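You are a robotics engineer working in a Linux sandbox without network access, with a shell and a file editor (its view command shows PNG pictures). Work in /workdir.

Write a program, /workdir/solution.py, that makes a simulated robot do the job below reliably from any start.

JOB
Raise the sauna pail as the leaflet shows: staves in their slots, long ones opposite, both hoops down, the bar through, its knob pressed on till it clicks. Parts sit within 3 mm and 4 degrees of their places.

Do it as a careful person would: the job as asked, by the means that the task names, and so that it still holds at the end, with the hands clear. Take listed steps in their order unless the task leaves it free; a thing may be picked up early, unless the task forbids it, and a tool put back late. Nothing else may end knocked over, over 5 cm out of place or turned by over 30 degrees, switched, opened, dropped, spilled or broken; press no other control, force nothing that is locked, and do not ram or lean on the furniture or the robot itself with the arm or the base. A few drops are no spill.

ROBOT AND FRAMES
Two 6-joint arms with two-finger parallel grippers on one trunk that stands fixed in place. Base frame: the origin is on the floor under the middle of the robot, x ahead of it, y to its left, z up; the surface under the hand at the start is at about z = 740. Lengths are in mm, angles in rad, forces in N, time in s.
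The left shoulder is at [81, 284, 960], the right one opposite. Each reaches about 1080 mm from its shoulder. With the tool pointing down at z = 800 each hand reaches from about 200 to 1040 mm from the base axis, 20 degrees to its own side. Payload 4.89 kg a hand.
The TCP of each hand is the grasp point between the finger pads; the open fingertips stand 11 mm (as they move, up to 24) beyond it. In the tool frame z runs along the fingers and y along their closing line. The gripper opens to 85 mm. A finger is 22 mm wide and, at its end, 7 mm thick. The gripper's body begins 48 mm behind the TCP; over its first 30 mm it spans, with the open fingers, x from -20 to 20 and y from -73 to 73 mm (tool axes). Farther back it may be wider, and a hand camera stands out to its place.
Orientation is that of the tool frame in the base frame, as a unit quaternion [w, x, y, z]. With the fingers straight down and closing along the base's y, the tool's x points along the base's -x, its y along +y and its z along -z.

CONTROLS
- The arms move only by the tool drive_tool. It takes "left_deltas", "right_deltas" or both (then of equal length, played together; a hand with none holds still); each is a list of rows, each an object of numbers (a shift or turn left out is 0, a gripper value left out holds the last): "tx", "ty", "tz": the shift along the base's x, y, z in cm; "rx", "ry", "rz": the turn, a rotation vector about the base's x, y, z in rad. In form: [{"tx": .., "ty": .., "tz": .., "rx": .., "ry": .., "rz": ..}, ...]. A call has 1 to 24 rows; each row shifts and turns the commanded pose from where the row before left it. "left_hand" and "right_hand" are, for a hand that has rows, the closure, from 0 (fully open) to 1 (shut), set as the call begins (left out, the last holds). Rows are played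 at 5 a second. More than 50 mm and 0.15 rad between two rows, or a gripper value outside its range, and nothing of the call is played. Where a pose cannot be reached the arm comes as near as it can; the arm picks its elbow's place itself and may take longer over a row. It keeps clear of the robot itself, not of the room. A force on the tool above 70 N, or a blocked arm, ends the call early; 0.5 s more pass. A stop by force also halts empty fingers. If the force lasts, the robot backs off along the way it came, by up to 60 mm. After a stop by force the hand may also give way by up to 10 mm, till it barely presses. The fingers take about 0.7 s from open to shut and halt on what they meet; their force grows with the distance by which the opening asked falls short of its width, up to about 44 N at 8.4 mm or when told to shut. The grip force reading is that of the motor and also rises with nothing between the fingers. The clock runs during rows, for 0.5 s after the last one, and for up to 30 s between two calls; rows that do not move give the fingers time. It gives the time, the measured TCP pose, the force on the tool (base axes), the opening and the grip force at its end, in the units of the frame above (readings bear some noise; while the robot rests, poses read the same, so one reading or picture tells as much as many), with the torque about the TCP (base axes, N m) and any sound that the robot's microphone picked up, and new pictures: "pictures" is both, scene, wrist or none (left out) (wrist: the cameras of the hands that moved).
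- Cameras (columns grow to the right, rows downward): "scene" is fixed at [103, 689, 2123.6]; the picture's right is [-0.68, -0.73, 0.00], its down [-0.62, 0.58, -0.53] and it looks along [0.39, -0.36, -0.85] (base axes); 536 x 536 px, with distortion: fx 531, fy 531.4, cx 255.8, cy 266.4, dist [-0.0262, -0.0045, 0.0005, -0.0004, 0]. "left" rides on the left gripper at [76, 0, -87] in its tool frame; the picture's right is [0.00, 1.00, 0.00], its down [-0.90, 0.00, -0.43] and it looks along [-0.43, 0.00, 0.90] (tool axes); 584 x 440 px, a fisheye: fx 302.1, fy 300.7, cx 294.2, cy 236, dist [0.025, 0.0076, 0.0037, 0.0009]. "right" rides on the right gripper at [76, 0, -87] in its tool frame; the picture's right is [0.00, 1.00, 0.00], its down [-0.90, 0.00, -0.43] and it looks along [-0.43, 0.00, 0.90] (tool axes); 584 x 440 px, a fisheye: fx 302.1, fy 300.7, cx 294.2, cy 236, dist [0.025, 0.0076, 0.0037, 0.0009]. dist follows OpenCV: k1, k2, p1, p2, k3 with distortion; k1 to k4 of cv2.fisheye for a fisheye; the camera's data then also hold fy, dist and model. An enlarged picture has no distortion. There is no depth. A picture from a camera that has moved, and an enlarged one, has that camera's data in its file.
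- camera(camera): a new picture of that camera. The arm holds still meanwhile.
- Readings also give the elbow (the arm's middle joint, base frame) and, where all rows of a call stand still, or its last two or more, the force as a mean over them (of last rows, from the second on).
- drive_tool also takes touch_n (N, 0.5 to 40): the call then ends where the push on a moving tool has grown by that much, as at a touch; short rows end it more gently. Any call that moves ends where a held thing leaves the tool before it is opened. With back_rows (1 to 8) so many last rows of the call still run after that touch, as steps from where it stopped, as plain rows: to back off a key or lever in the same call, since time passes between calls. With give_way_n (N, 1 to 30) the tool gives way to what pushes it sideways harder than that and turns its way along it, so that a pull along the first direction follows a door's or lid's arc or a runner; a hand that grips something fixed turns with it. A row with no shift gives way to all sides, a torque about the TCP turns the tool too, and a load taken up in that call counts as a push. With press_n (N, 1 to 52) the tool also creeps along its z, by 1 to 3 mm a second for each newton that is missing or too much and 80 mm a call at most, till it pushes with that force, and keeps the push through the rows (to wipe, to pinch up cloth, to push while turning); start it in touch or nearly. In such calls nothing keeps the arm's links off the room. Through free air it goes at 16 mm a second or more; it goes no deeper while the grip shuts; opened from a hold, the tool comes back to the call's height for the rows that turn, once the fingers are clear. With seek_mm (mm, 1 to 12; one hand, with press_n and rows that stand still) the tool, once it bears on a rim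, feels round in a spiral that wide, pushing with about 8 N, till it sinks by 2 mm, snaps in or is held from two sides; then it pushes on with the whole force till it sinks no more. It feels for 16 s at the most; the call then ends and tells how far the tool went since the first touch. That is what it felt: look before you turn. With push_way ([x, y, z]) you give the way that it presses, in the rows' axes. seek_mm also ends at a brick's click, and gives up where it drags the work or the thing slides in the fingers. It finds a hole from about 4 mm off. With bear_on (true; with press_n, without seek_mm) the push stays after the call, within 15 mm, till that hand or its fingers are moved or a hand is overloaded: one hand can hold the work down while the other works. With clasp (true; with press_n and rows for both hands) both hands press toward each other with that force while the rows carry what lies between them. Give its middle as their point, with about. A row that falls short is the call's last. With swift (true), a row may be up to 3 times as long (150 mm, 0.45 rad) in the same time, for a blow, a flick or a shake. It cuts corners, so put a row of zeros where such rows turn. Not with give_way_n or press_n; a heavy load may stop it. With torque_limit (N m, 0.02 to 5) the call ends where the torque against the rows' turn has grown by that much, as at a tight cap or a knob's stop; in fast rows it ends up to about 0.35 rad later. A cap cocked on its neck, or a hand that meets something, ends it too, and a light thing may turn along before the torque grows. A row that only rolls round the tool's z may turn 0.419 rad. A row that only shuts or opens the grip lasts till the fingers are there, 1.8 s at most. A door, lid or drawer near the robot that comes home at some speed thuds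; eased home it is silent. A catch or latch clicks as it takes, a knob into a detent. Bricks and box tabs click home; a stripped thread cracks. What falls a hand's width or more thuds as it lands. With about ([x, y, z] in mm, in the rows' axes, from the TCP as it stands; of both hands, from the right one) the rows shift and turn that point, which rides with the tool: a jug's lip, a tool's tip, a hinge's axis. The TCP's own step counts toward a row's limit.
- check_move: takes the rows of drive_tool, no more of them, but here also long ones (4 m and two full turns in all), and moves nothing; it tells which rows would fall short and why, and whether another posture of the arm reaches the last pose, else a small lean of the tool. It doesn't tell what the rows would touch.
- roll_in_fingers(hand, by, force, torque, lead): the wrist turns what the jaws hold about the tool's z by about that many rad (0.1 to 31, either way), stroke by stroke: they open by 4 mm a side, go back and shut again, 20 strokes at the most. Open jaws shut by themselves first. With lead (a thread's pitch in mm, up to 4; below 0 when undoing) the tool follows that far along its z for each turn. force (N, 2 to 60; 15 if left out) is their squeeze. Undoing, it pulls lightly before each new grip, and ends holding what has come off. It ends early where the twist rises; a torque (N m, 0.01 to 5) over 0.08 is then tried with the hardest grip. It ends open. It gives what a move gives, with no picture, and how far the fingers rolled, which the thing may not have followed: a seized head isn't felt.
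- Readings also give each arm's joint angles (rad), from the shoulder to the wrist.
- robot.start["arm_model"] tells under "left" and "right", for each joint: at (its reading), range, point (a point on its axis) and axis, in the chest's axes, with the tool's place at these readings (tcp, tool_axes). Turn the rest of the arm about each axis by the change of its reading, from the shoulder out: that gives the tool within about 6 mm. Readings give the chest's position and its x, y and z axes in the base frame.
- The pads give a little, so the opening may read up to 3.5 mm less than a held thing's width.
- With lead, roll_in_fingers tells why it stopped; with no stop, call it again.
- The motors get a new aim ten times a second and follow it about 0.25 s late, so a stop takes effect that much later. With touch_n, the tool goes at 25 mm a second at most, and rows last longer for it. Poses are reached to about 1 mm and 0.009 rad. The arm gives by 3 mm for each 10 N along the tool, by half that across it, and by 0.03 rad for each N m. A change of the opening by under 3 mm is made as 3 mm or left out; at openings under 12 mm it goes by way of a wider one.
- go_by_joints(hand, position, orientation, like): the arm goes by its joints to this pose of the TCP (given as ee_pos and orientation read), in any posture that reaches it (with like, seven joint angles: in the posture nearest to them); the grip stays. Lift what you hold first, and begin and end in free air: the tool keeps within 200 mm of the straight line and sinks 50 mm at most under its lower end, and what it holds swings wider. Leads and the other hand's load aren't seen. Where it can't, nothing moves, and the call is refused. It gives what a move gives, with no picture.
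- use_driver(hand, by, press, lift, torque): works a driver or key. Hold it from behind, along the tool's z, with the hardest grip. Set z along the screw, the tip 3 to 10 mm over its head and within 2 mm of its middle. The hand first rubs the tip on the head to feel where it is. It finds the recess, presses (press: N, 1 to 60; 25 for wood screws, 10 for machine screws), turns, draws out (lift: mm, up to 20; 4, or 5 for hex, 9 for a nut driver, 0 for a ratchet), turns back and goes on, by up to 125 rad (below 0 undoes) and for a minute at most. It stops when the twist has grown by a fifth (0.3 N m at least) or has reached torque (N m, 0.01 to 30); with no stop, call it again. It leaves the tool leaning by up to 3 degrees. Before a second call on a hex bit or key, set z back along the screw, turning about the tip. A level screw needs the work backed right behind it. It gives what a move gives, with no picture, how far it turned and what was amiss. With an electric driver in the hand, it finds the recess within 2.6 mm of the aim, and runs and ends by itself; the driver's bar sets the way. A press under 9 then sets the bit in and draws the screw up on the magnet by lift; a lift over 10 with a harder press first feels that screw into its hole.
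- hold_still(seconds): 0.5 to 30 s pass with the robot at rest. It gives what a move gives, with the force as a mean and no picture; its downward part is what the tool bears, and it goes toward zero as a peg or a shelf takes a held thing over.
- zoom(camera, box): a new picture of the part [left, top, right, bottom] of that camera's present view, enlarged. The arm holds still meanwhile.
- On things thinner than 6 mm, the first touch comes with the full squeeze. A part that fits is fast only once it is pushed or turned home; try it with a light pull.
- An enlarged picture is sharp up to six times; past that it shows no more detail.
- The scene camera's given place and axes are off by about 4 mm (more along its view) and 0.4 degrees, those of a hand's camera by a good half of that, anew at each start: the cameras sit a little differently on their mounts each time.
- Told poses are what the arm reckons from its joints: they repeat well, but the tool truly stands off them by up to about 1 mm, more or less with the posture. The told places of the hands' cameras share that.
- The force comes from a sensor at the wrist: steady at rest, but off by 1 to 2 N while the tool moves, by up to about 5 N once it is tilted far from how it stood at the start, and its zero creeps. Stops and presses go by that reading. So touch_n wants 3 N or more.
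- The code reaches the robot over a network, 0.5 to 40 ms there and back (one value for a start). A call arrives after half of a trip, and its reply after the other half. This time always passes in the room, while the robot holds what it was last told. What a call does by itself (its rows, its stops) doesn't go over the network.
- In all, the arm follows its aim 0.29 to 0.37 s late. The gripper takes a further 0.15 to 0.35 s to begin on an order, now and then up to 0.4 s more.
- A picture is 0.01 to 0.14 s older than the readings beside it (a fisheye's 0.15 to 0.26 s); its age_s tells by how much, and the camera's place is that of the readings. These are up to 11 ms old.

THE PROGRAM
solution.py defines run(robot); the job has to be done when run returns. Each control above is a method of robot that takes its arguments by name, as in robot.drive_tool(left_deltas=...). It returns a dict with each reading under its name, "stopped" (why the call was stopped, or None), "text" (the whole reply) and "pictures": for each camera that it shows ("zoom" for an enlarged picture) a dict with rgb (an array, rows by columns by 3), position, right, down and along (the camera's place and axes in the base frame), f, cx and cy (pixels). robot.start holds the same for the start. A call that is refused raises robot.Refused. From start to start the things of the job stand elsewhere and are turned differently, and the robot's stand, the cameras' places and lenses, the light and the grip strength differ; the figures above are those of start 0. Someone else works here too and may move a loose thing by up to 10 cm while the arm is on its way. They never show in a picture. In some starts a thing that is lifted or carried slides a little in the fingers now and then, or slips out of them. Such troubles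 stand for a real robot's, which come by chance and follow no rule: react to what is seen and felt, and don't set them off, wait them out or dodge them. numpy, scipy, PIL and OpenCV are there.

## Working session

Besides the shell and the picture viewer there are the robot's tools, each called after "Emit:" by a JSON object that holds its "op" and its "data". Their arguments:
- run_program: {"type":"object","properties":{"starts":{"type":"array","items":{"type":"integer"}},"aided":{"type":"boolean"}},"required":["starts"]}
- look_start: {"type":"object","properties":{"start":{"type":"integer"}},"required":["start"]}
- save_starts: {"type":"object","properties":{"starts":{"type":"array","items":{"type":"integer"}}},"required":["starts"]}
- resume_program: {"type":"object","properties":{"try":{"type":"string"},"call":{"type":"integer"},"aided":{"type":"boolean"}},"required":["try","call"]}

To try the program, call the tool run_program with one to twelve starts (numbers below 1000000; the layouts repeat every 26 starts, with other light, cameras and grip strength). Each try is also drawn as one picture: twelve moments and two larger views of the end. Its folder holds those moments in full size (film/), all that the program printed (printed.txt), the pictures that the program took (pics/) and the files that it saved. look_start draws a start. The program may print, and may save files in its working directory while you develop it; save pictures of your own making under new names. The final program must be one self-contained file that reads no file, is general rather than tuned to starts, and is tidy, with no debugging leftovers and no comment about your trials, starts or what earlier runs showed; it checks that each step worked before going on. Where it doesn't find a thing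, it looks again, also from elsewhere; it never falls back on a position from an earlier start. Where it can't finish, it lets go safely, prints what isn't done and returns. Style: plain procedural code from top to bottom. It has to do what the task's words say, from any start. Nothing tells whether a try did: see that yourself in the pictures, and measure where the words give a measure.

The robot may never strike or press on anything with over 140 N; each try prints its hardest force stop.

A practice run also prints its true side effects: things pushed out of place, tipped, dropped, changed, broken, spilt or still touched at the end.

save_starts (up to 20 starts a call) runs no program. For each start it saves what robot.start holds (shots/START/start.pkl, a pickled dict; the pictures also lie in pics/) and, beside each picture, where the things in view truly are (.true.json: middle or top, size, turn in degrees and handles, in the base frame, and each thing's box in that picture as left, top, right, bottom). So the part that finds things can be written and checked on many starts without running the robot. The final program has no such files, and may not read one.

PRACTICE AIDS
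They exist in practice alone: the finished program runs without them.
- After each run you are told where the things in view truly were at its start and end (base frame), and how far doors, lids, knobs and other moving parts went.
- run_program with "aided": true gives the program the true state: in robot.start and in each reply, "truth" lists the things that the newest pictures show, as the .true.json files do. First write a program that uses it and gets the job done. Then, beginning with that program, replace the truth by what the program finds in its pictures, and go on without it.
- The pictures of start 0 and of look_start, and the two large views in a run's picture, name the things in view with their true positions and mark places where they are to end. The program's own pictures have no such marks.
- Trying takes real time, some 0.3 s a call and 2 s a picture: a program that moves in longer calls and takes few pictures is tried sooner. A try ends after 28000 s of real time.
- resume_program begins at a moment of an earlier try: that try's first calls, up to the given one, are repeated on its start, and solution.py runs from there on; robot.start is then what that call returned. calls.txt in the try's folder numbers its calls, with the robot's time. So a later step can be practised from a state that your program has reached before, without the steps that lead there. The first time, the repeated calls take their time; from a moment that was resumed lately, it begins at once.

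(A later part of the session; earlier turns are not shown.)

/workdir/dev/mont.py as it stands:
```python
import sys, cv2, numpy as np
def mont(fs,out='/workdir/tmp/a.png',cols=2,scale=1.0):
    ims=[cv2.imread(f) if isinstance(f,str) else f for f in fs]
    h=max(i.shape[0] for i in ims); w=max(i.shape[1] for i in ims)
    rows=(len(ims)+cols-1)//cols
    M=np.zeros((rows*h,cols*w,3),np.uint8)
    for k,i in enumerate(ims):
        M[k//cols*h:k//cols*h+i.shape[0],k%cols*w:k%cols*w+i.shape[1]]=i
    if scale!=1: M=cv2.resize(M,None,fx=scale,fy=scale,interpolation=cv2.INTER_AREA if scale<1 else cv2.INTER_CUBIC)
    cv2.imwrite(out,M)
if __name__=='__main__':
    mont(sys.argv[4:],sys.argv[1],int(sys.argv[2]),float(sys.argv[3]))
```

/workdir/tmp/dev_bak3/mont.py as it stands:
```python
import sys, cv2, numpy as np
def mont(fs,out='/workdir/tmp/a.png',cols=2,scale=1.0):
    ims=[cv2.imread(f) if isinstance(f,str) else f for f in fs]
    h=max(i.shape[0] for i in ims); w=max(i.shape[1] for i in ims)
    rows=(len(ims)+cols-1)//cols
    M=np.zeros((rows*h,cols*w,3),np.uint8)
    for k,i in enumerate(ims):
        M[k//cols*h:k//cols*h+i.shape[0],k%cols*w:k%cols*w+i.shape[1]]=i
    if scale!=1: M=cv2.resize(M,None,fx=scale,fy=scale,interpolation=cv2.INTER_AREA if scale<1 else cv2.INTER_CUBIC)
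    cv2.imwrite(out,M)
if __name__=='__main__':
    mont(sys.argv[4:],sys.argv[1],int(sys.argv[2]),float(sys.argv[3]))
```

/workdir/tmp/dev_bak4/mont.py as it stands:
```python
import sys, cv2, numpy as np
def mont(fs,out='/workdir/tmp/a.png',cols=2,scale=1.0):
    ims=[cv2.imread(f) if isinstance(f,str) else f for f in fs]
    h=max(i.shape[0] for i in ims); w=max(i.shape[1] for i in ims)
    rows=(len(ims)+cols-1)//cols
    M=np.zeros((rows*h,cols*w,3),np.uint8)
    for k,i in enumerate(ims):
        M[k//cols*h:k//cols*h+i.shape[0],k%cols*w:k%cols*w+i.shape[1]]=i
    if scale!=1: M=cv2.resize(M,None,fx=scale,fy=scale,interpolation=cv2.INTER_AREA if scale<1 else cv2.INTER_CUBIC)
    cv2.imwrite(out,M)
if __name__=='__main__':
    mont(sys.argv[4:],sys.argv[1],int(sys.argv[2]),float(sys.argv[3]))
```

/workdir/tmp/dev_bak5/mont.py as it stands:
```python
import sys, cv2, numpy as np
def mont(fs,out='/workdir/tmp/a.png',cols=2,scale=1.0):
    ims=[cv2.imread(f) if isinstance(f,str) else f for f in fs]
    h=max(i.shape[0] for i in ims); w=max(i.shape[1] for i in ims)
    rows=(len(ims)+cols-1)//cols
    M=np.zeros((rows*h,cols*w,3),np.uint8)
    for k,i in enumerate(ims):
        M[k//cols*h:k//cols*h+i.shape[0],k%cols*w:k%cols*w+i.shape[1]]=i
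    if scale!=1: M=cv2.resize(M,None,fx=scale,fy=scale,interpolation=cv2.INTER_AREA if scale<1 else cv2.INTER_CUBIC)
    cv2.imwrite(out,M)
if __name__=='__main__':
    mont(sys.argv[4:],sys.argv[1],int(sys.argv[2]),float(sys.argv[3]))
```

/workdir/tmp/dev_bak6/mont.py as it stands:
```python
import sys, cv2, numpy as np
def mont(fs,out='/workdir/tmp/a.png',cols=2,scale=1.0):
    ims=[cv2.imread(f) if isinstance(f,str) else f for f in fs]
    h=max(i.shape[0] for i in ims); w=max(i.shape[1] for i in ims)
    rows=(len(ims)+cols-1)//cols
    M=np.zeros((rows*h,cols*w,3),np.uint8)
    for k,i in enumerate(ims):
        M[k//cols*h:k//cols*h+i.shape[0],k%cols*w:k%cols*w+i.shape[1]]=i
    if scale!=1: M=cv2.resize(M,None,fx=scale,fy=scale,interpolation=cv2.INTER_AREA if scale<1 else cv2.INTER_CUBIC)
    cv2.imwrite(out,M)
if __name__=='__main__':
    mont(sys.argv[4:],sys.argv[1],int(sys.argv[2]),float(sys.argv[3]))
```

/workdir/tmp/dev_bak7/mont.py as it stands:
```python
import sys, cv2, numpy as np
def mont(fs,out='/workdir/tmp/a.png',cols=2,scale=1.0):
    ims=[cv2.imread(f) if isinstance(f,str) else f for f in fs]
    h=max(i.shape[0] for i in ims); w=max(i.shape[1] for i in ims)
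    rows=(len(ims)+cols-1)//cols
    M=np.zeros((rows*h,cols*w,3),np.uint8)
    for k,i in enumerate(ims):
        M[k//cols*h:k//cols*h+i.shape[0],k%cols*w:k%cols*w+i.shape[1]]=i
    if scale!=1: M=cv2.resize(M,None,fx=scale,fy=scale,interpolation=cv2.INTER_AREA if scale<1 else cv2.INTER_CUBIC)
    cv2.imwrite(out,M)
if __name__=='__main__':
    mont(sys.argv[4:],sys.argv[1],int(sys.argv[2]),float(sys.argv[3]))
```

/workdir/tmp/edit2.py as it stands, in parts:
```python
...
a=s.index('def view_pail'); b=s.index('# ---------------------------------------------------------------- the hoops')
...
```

View /workdir/tmp/a.png

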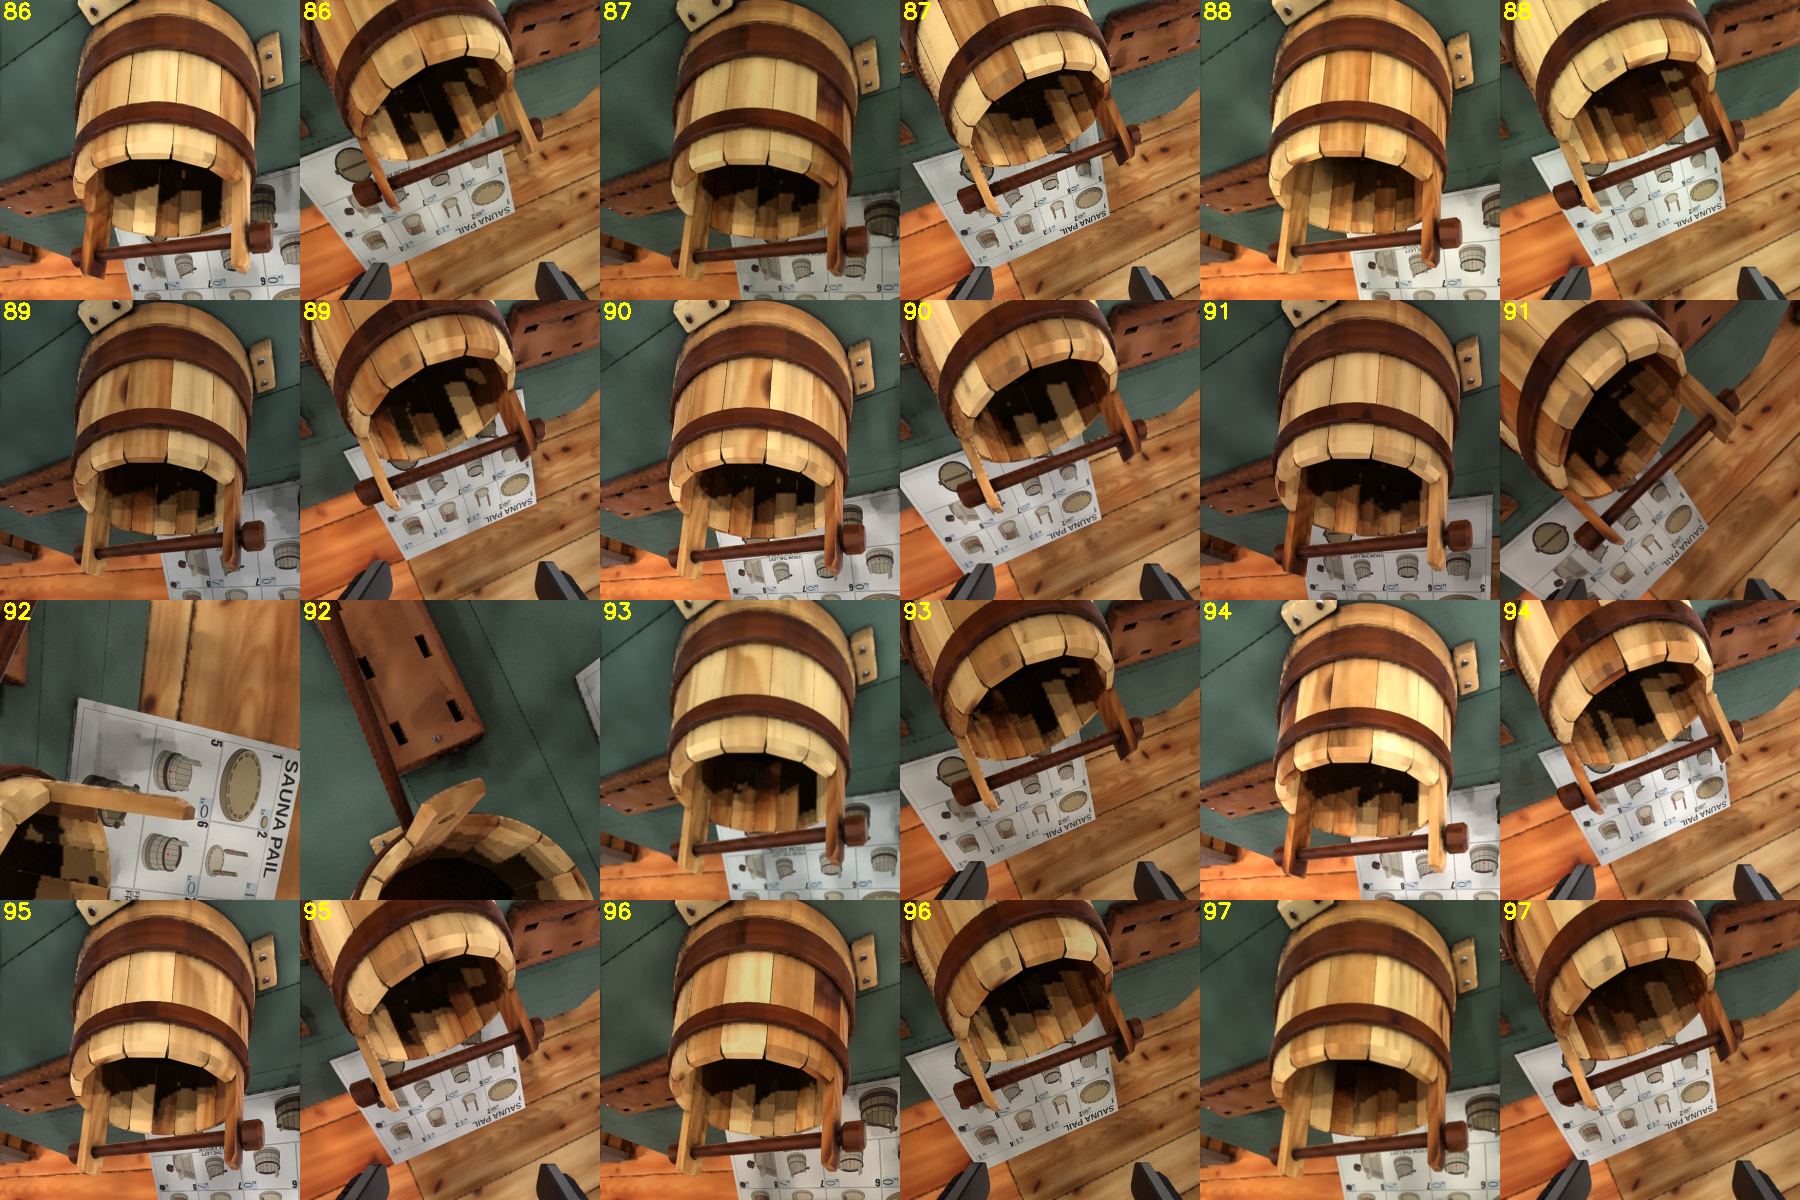

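```bash
cd /workdir && python3 - <<'E'
import sys,glob,os,cv2
sys.path.insert(0,'/workdir/dev')
from mont import mont
d='/workdir/runs/028_start92'
fs=sorted(glob.glob(d+'/pics/*zoom.png'),key=lambda f:int(os.path.basename(f).split('_')[0]))
print([os.path.basename(f).split('_')[0] for f in fs[-40:]])
ims=[]
for f in fs[-30:]:
    im=cv2.resize(cv2.imread(f),(300,300),interpolation=cv2.INTER_AREA); cv2.putText(im,os.path.basename(f).split('_')[0],(3,18),0,0.7,(0,255,255),2); ims.append(im)
mont(ims,'tmp/a.png',6,1.0)
E
grep zoom runs/028_start92/calls.txt | tail -32 | tr '\n' ';'
```

```text
['972', '974', '977', '979', '983', '985', '989', '991', '998', '1000', '1006', '1008', '1014', '1016', '1020', '1022', '1029', '1031', '1035', '1037', '1043', '1045', '1051', '1053', '1060', '1062', '1065', '1067', '1072', '1074', '1078', '1081', '1086', '1088', '1091', '1093', '1099', '1101', '1105', '1107']
942 1375.0 s zoom;944 1377.9 s zoom;950 1382.8 s zoom;952 1385.7 s zoom;957 1389.7 s zoom;959 1392.7 s zoom;963 1396.7 s zoom;965 1399.6 s zoom;972 1406.0 s zoom;974 1409.0 s zoom;978 1412.2 s zoom;980 1415.1 s zoom;986 1420.0 s zoom;988 1422.9 s zoom;994 1429.7 s zoom;996 1432.6 s zoom;1003 1440.0 s zoom;1005 1442.9 s zoom;1008 1445.3 s zoom;1010 1448.2 s zoom;1015 1452.2 s zoom;1017 1455.2 s zoom;1021 1459.7 s zoom;1023 1462.3 s zoom;1028 1467.3 s zoom;1030 1470.3 s zoom;1033 1472.6 s zoom;1035 1475.2 s zoom;1041 1480.1 s zoom;1043 1482.7 s zoom;1047 1487.2 s zoom;1049 1489.7 s zoom;
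```

View /workdir/tmp/a.png

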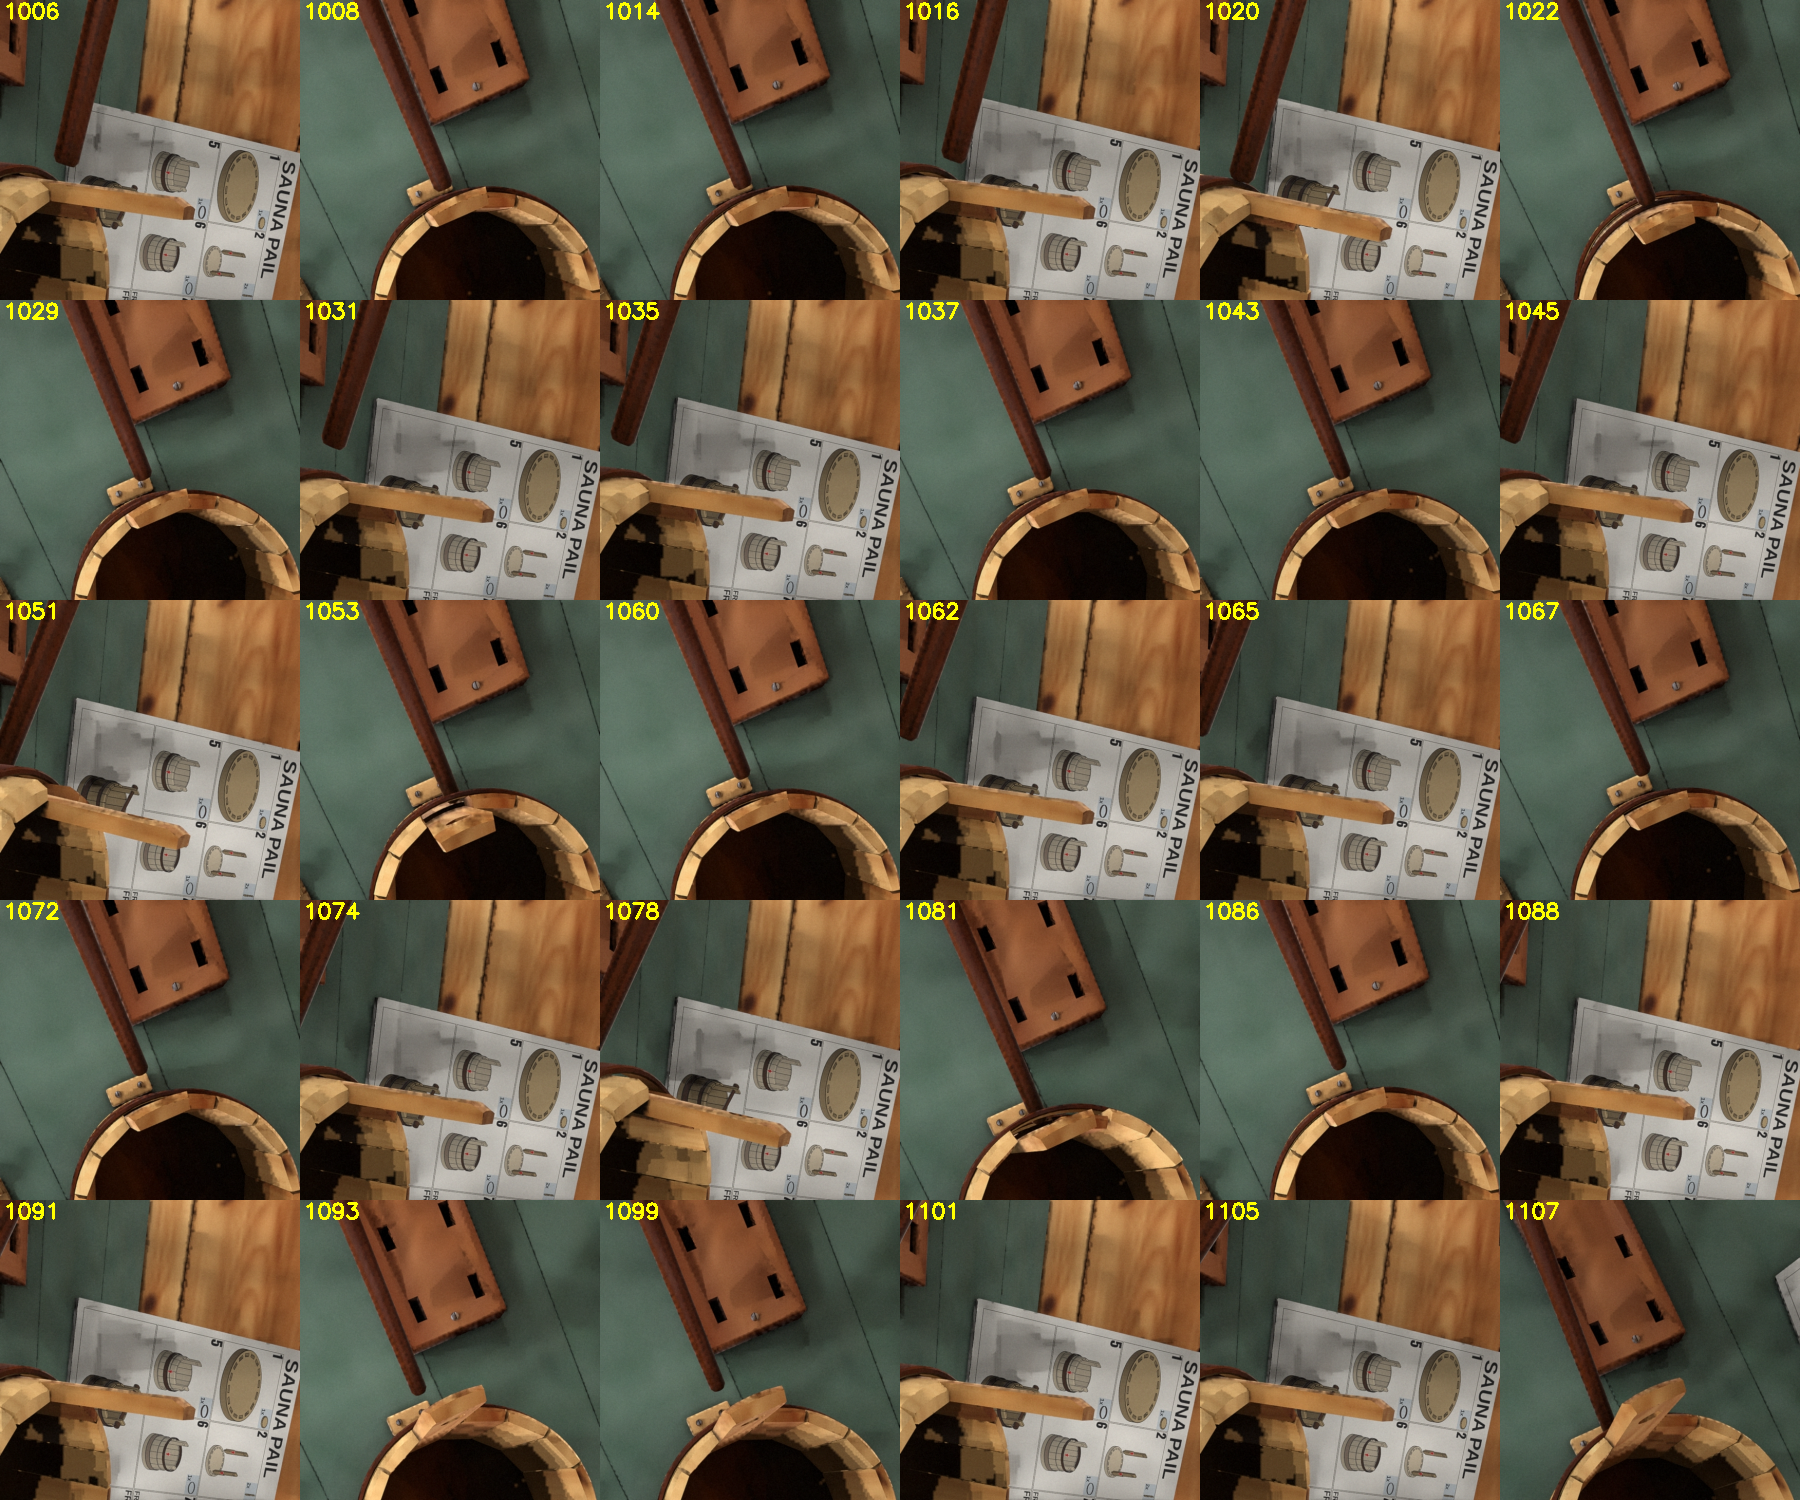

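```bash
cd /workdir && python3 - <<'E'
import sys,glob,os,cv2
sys.path.insert(0,'/workdir/dev')
from mont import mont
d='/workdir/runs/028_start92'
fs=sorted(glob.glob(d+'/pics/*zoom.png'),key=lambda f:int(os.path.basename(f).split('_')[0]))
ims=[]
for f in fs[-48:-30]:
    im=cv2.resize(cv2.imread(f),(300,300),interpolation=cv2.INTER_AREA); cv2.putText(im,os.path.basename(f).split('_')[0],(3,18),0,0.7,(0,255,255),2); ims.append(im)
mont(ims,'tmp/a.png',6,1.0)
E
grep zoom runs/028_start92/calls.txt | tail -48 | head -18| tr '\n' ';'; cat runs/028_start92/pics/1006_zoom.json; cat dev/p3_cam.py | sed -n 1,75p; cat dev/p4_fit.py | sed -n 60,127p; grep -n "TIP\b" dev/p*.py
```

```text
887 1315.5 s zoom;889 1318.4 s zoom;894 1322.6 s zoom;896 1325.6 s zoom;902 1330.4 s zoom;904 1333.4 s zoom;909 1338.6 s zoom;911 1341.5 s zoom;916 1346.7 s zoom;918 1349.6 s zoom;921 1352.0 s zoom;923 1354.9 s zoom;927 1358.1 s zoom;929 1361.0 s zoom;933 1365.6 s zoom;935 1368.5 s zoom;942 1375.0 s zoom;944 1377.9 s zoom;{"position": [500.3, 81.0, 980.6], "right": [0.2674, 0.1335, 0.9543], "down": [-0.2099, -0.9585, 0.193], "along": [0.9404, -0.2519, -0.2283], "f": 797.5, "cx": 303.5, "cy": 605.2, "age_s": 0.2}# ---------------------------------------------------------------- cameras
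def make_view(picture, camera):
    """A picture with its camera's pose as told; the mount's error is added by camera_pose."""
    axes = np.stack([picture["right"], picture["down"], picture["along"]], -1)
    return {"rgb": np.asarray(picture["rgb"]), "camera": camera,
            "told": pose_of(picture["position"], Rotation.from_matrix(axes).as_matrix()),
            "focal": np.array([picture["f"], picture.get("fy", picture["f"])]),
            "centre": np.array([picture["cx"], picture["cy"]]),
            "model": picture.get("model"), "dist": picture.get("dist")}


def camera_pose(view):
    return view["told"] @ world["mount"].get(view["camera"], np.eye(4))


def to_pixels(view, d):
    """Pixels of points given in the camera's own axes."""
    if view["model"] == "fisheye":
        r = np.hypot(d[..., 0], d[..., 1]) + 1e-9
        t = np.arctan2(r, d[..., 2])
        bent = t * np.polyval(np.append(view["dist"][::-1], 1), t * t)
        xy = d[..., :2] * (bent / r)[..., None]
    else:
        xy = d[..., :2] / np.maximum(d[..., 2:], 1e-3)
        if view["model"]:
            r2 = np.minimum((xy * xy).sum(-1, keepdims=True), 2)
            xy = xy * (1 + view["dist"][0] * r2 + view["dist"][1] * r2 * r2)
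    return xy * view["focal"] + view["centre"]


def project(view, points):
    T = camera_pose(view)
    return to_pixels(view, (points - T[:3, 3]) @ T[:3, :3])


def in_picture(view, uv, margin=2):
    height, width = view["rgb"].shape[:2]
    return ((uv[..., 0] > margin) & (uv[..., 0] < width - 1 - margin)
            & (uv[..., 1] > margin) & (uv[..., 1] < height - 1 - margin))


def sample(image, uv, border=cv2.BORDER_REPLICATE):
    """The image's values at the pixels uv, of any shape."""
    flat = np.clip(uv, -9, 9999).reshape(-1, 2).astype(np.float32)
    padded = np.zeros((len(flat) // 1024 + 1, 1024, 2), np.float32)
    padded.reshape(-1, 2)[:len(flat)] = flat
    values = cv2.remap(image, padded, None, cv2.INTER_LINEAR, borderMode=border)
    return values.reshape((-1,) + image.shape[2:])[:len(flat)].reshape(uv.shape[:-1] + image.shape[2:])


def level_grid(low, high, z, step):
    """Points of a level plane; rows run along x and columns along y."""
    x, y = np.meshgrid(np.arange(low[0], high[0], step), np.arange(low[1], high[1], step), indexing="ij")
    return np.stack([x, y, np.full_like(x, z, dtype=float)], -1)


def arm_depths(view):
    """For each pixel of the view, how far off the robot's own arms cover it, in steps of 4 mm up to 255."""
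    depths = np.full(view["rgb"].shape[:2], 255, np.uint8)
    balls = [carried_balls(arms[hand]["pose"], hand_balls(arms[hand]["width"])) for hand in HANDS]
    balls += [link_balls(forward(hand, arms[hand]["q"])[1])[0] for hand in HANDS if hand != view["camera"]]
    balls = carried_balls(invert(camera_pose(view)), np.concatenate(balls))
    balls = balls[balls[:, 2] > np.maximum(balls[:, 3] + 12, 0.25 * length(balls[:, :3]))]
    for ball in balls[np.argsort(-length(balls[:, :3]))]:
        rim = ball[:3] + (ball[3] + 1) * heading(np.arange(12) * np.pi / 6) @ axes_from(ball[:3], EY).T
        corners = np.clip(to_pixels(view, rim), -4000, 4000).astype(np.int32)
        cv2.fillConvexPoly(depths, corners, int(min(255, length(ball[:3]) / 4)))
    return depths


def in_sight(view, points, uv, margin=2):
    """Which points, seen at the pixels uv, lie in the picture with no arm in front of them."""
    far = np.minimum(length(points - camera_pose(view)[:3, 3]) / 4 + 1.5, 254)
    return in_picture(view, uv, margin) & (sample(view["arms at"], uv) > far)

        points.append(a + (np.arange(count)[:, None] + 0.5) / count * (b - a))
        tangents.append(np.tile(unit(b - a), (count, 1)))
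    return np.concatenate(points), np.concatenate(tangents)


def slot_frame(k):
    """Slot k in the base's frame: x points outward."""
    return turned(EZ * k * PITCH) @ shift(x=SLOT_RADIUS)


def slot_edges(frames):
    a, b = SLOT_WIDTH / 2, SLOT_LENGTH / 2
    points, tangents = outline([(a, b, 0), (-a, b, 0), (-a, -b, 0), (a, -b, 0)], 4.5)
    return (np.concatenate([apply(T, points) for T in frames]),
            np.concatenate([tangents @ T[:3, :3].T for T in frames]))


# ---------------------------------------------------------------- the base and the cameras' mounts
def spot_base(view):
    """How clearly the view shows a ring of slots, and the ring's pose."""
    step = 2.0
    points = level_grid((400, -450), (1100, 450), TABLE + BASE_HEIGHT, step)
    red = sample(view["rgb"], project(view, points), cv2.BORDER_CONSTANT)[..., 0].astype(np.float32)
    wood = cv2.morphologyEx(red, cv2.MORPH_CLOSE, np.ones((9, 9)))
    dark = np.clip((wood - red) / (wood + 40), 0, 0.5)
    x, y = np.meshgrid(*2 * [np.arange(-46, 47) * step], indexing="ij")
    ring = np.exp(-0.5 * ((np.hypot(x, y) - SLOT_RADIUS) / 3.5) ** 2)
    wave = ring * np.exp(1j * SLOTS * np.arctan2(y, x)) / ring.sum()
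    answer = cv2.filter2D(dark, -1, wave.real) + 1j * cv2.filter2D(dark, -1, wave.imag)
    best = np.unravel_index(np.abs(answer).argmax(), answer.shape)
    return np.abs(answer[best]), pose_of(points[best], rotation(EZ * np.angle(answer[best]) / SLOTS))


def fit_mount(hand, views):
    """Fits the camera's mounting error and the base's pose to views of the slots."""
    points, tangents = slot_edges([slot_frame(k) for k in range(SLOTS)])
    spots = [spot_base(view)[1] for view in views]
    start = spots[int(np.argsort([length((T - world["base"])[:3, 3]) for T in spots])[len(spots) // 2])]
    hits = []
    for view, T in zip(views, spots):
        for reach in (2.5, 1.2, 0.6):
            scale = scale_of(view, T[:3, 3])
            found, normal, weight = edge_hits(view, apply(T, points), tangents @ T[:3, :3].T, reach * scale + 1, 1)

            def misses(x):
                return ((project(view, apply(T @ nudge(x), points)) - found) * normal).sum(1) / scale

            T = T @ nudge(solve(misses, 9 * weight, np.zeros(6), np.array([5, 5, 5, 0.02, 0.02, 0.02]), reach / 2))
        weight = weight * (np.abs(misses(np.zeros(6))) < 0.4)
        trace("slots", hand, round(weight.mean(), 2), T[:3, 3], np.abs(misses(np.zeros(6)))[weight > 0].mean())  #DEV
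        if weight.mean() > 0.25 and length((T - start)[:3, 3]) < 15:
            hits.append((view, found, normal, weight, scale))
    if len(hits) < 3:
        return None

    def misses(x):
        placed = apply(start @ nudge(x[6:]), points)
        return np.concatenate([((to_pixels(view, apply(invert(view["told"] @ nudge(x)), placed)) - found)
                                * normal).sum(1) / scale for view, found, normal, _, scale in hits])

    x, spread = np.zeros(12), np.array([2.5, 2.5, 2.5, 0.005, 0.005, 0.005, 9, 9, 0.7, 0.002, 0.002, 0.03])
    for tolerance in (20, 5, 2):
        x = solve(misses, 0.25 * np.concatenate([hit[3] for hit in hits]), x, spread, tolerance)
    world["mount"][hand] = nudge(x)
    w = np.concatenate([hit[3] for hit in hits]); trace("mount", hand, x[:3], x[3:6] * 1000, (start @ nudge(x[6:]))[:3, 3], x[9:] * 1000, "rms", np.sqrt((misses(x) ** 2 * w).sum() / w.sum()))  #DEV
    return start @ nudge(x[6:])


dev/p6_things.py:46:TIP = far_end(MODELS["bar"], BAR_LENGTH - 65)
dev/p9_rest.py:289:    fits = [fit_model(TIP, guess @ turned(sag * guess[0, :3]), views, (4, 2.5, 1.5, 1.0), -0.7, spread, EARS)
```

View /workdir/tmp/a.png

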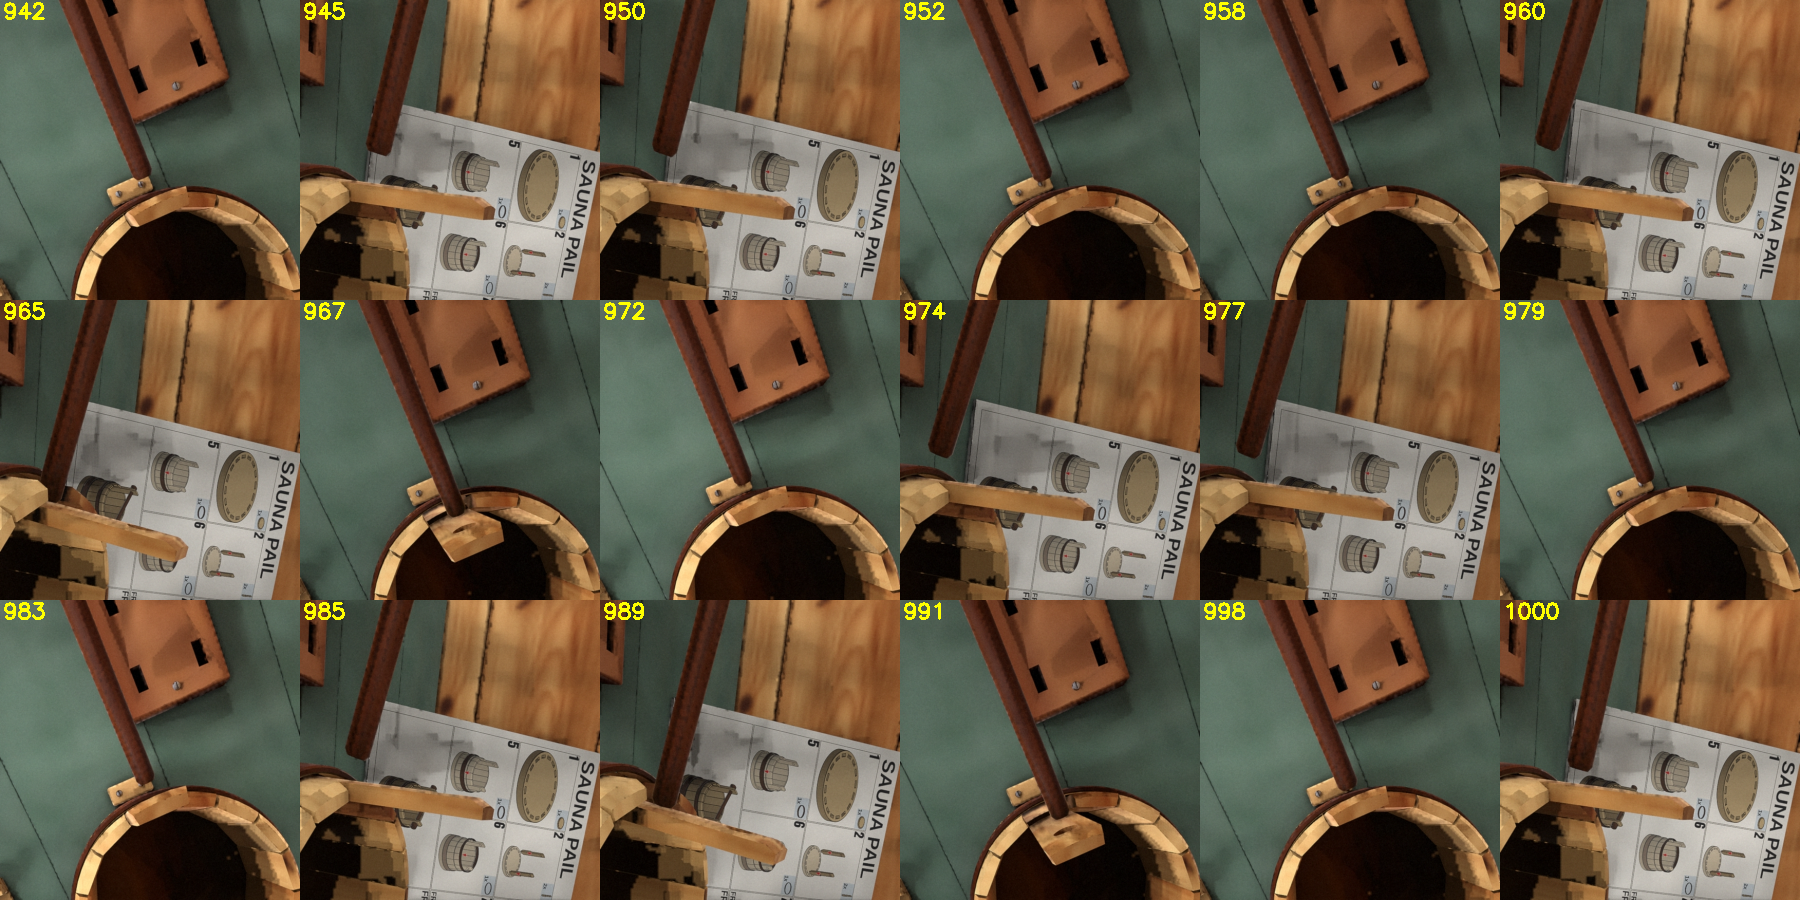

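```bash
cd /workdir && python3 - <<'E'
import sys,glob,os,cv2
sys.path.insert(0,'/workdir/dev')
from mont import mont
d='/workdir/runs/028_start92'
fs=sorted(glob.glob(d+'/pics/*zoom.png'),key=lambda f:int(os.path.basename(f).split('_')[0]))
ims=[]
for f in fs[-60:-48]:
    im=cv2.resize(cv2.imread(f),(300,300),interpolation=cv2.INTER_AREA); cv2.putText(im,os.path.basename(f).split('_')[0],(3,18),0,0.7,(0,255,255),2); ims.append(im)
mont(ims,'tmp/a.png',6,1.0)
E
grep zoom runs/028_start92/calls.txt | tail -60 | head -12| tr '\n' ';'; sed -n 1,56p dev/p4_fit.py | head -5; grep -n "def fit_model" -A48 dev/p*.py | cut -d- -f3- | cut -c1-170
```

```text
849 1272.2 s zoom;851 1275.1 s zoom;857 1281.3 s zoom;859 1284.2 s zoom;864 1289.3 s zoom;866 1292.3 s zoom;870 1295.6 s zoom;872 1298.6 s zoom;875 1300.9 s zoom;877 1303.9 s zoom;881 1308.4 s zoom;883 1311.3 s zoom;# ---------------------------------------------------------------- fitting edges to pictures
def edge_hits(view, points, tangents, reach, sign=0):
    """Looks across model edges, up to reach pixels, for the picture's edges.

    Gives the pixels found, the edges' normals and a weight for each. A sign up to 1 favours edges that
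dev/p5_find.py:86:def fit_model(model, T, views, reaches, sign=1, spread=(6, 6, 6, 0.1, 0.1, 0.15), covers=()):
    """Moves a model onto the edges in the views. Gives its pose and the share of its outline found.

    Edges are sought within each of the reaches in turn; covers are models with poses that may hide them.
    """
    pivot = pose_of(model.get("pivot", (model["corners"].min(0) + model["corners"].max(0)) / 2))
    for reach in reaches:
        hits, unseen = [], 0.0
        for view in views:
            eye, scale = camera_pose(view)[:3, 3], scale_of(view, (T @ pivot)[:3, 3])
            points, tangents, weights, rim = visible_edges(model, T, eye, 0.5 * (reach < 2))
            uv = project(view, points)
            shown = in_sight(view, points, uv, 5)
            for cover, pose in covers:
                shown &= ~blocked(cover, apply(invert(pose), points), (eye - points) @ pose[:3, :3], 1.0)
            unseen += weights[rim & ~shown].sum()
            if shown.sum() > 5:
                points, tangents, weights, rim = points[shown], tangents[shown], weights[shown], rim[shown]
                found, normal, firm = edge_hits(view, points, tangents, reach * scale + 1, sign * rim)
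                hits.append((view, apply(invert(T @ pivot), points), found, normal, scale, weights, firm, rim))
        if not hits:
            return T, 0.0

        def misses(x):
            moved = T @ pivot @ nudge(x)
            return np.concatenate([((project(view, apply(moved, local)) - found) * normal).sum(1) / scale
                                   for view, local, found, normal, scale, *_ in hits])

        weights, firm, rim = (np.concatenate([hit[k] for hit in hits]) for k in (5, 6, 7))
        x = solve(misses, weights * firm / reach, np.zeros(6), np.array(spread, float), 0.8 * reach)
        miss, T = misses(x), T @ pivot @ nudge(x) @ invert(pivot)
    met = weights * firm / (1 + miss ** 2)
    missed = (weights - met) * np.where(rim, 1, 0.15)
    return T, met.sum() / (met.sum() + missed.sum() + 0.3 * unseen)


def showing(views, points, most=5):
    """The views that show most of these points, and from nearest."""
    shares = [in_picture(view, project(view, points), 5).mean() for view in views]
    distances = [length(camera_pose(view)[:3, 3] - points.mean(0)) for view in views]
    order = sorted(range(len(views)), key=lambda k: distances[k] / 400 - shares[k])
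    return [views[k] for k in order if shares[k] > 0.5][:most]


STAVES = {kind: stave_model(top, 5.0) for kind, top in TOP.items()}
ROUGH_STAVES = {kind: stave_model(top, 9.0) for kind, top in TOP.items()}
FLIPS = ((1, 1, 1), (-1, -1, 1), (1, -1, -1), (-1, 1, -1))
```

View /workdir/tmp/a.png

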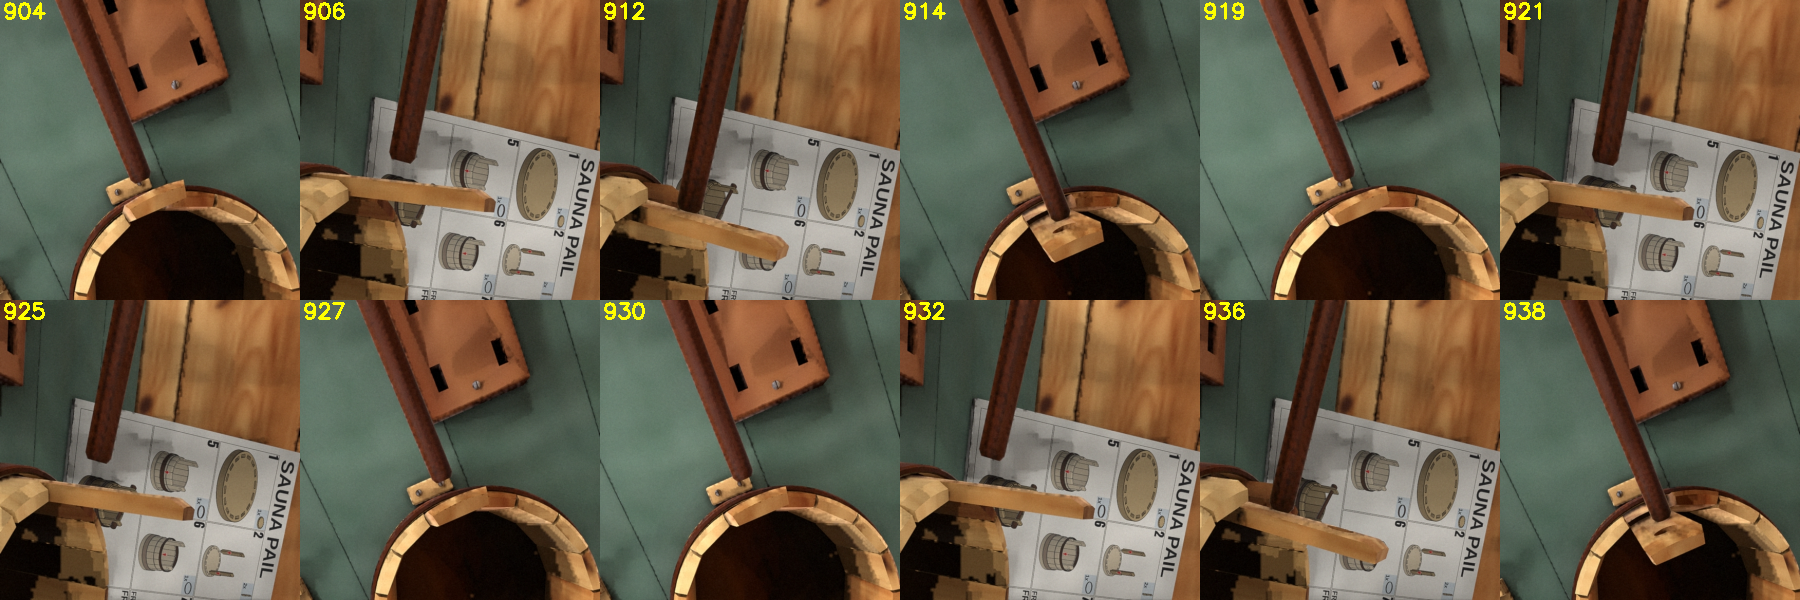

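```bash
cd /workdir && python3 - <<'E'
import sys,glob,os,cv2
sys.path.insert(0,'/workdir/dev')
from mont import mont
d='/workdir/runs/028_start92'
fs=sorted(glob.glob(d+'/pics/*zoom.png'),key=lambda f:int(os.path.basename(f).split('_')[0]))
ims=[]
for f in fs[-78:-60]:
    im=cv2.resize(cv2.imread(f),(300,300),interpolation=cv2.INTER_AREA); cv2.putText(im,os.path.basename(f).split('_')[0],(3,18),0,0.7,(0,255,255),2); ims.append(im)
mont(ims,'tmp/a.png',6,1.0)
E
grep zoom runs/028_start92/calls.txt | tail -78 | head -18| tr '\n' ';'
```

```text
782 1191.4 s zoom;784 1193.1 s zoom;786 1195.7 s zoom;789 1202.0 s zoom;797 1218.4 s zoom;798 1218.5 s zoom;802 1222.9 s zoom;804 1226.4 s zoom;810 1231.2 s zoom;812 1233.8 s zoom;818 1238.6 s zoom;820 1241.6 s zoom;824 1246.1 s zoom;826 1249.1 s zoom;833 1256.6 s zoom;835 1259.5 s zoom;841 1264.4 s zoom;843 1267.3 s zoom;
```

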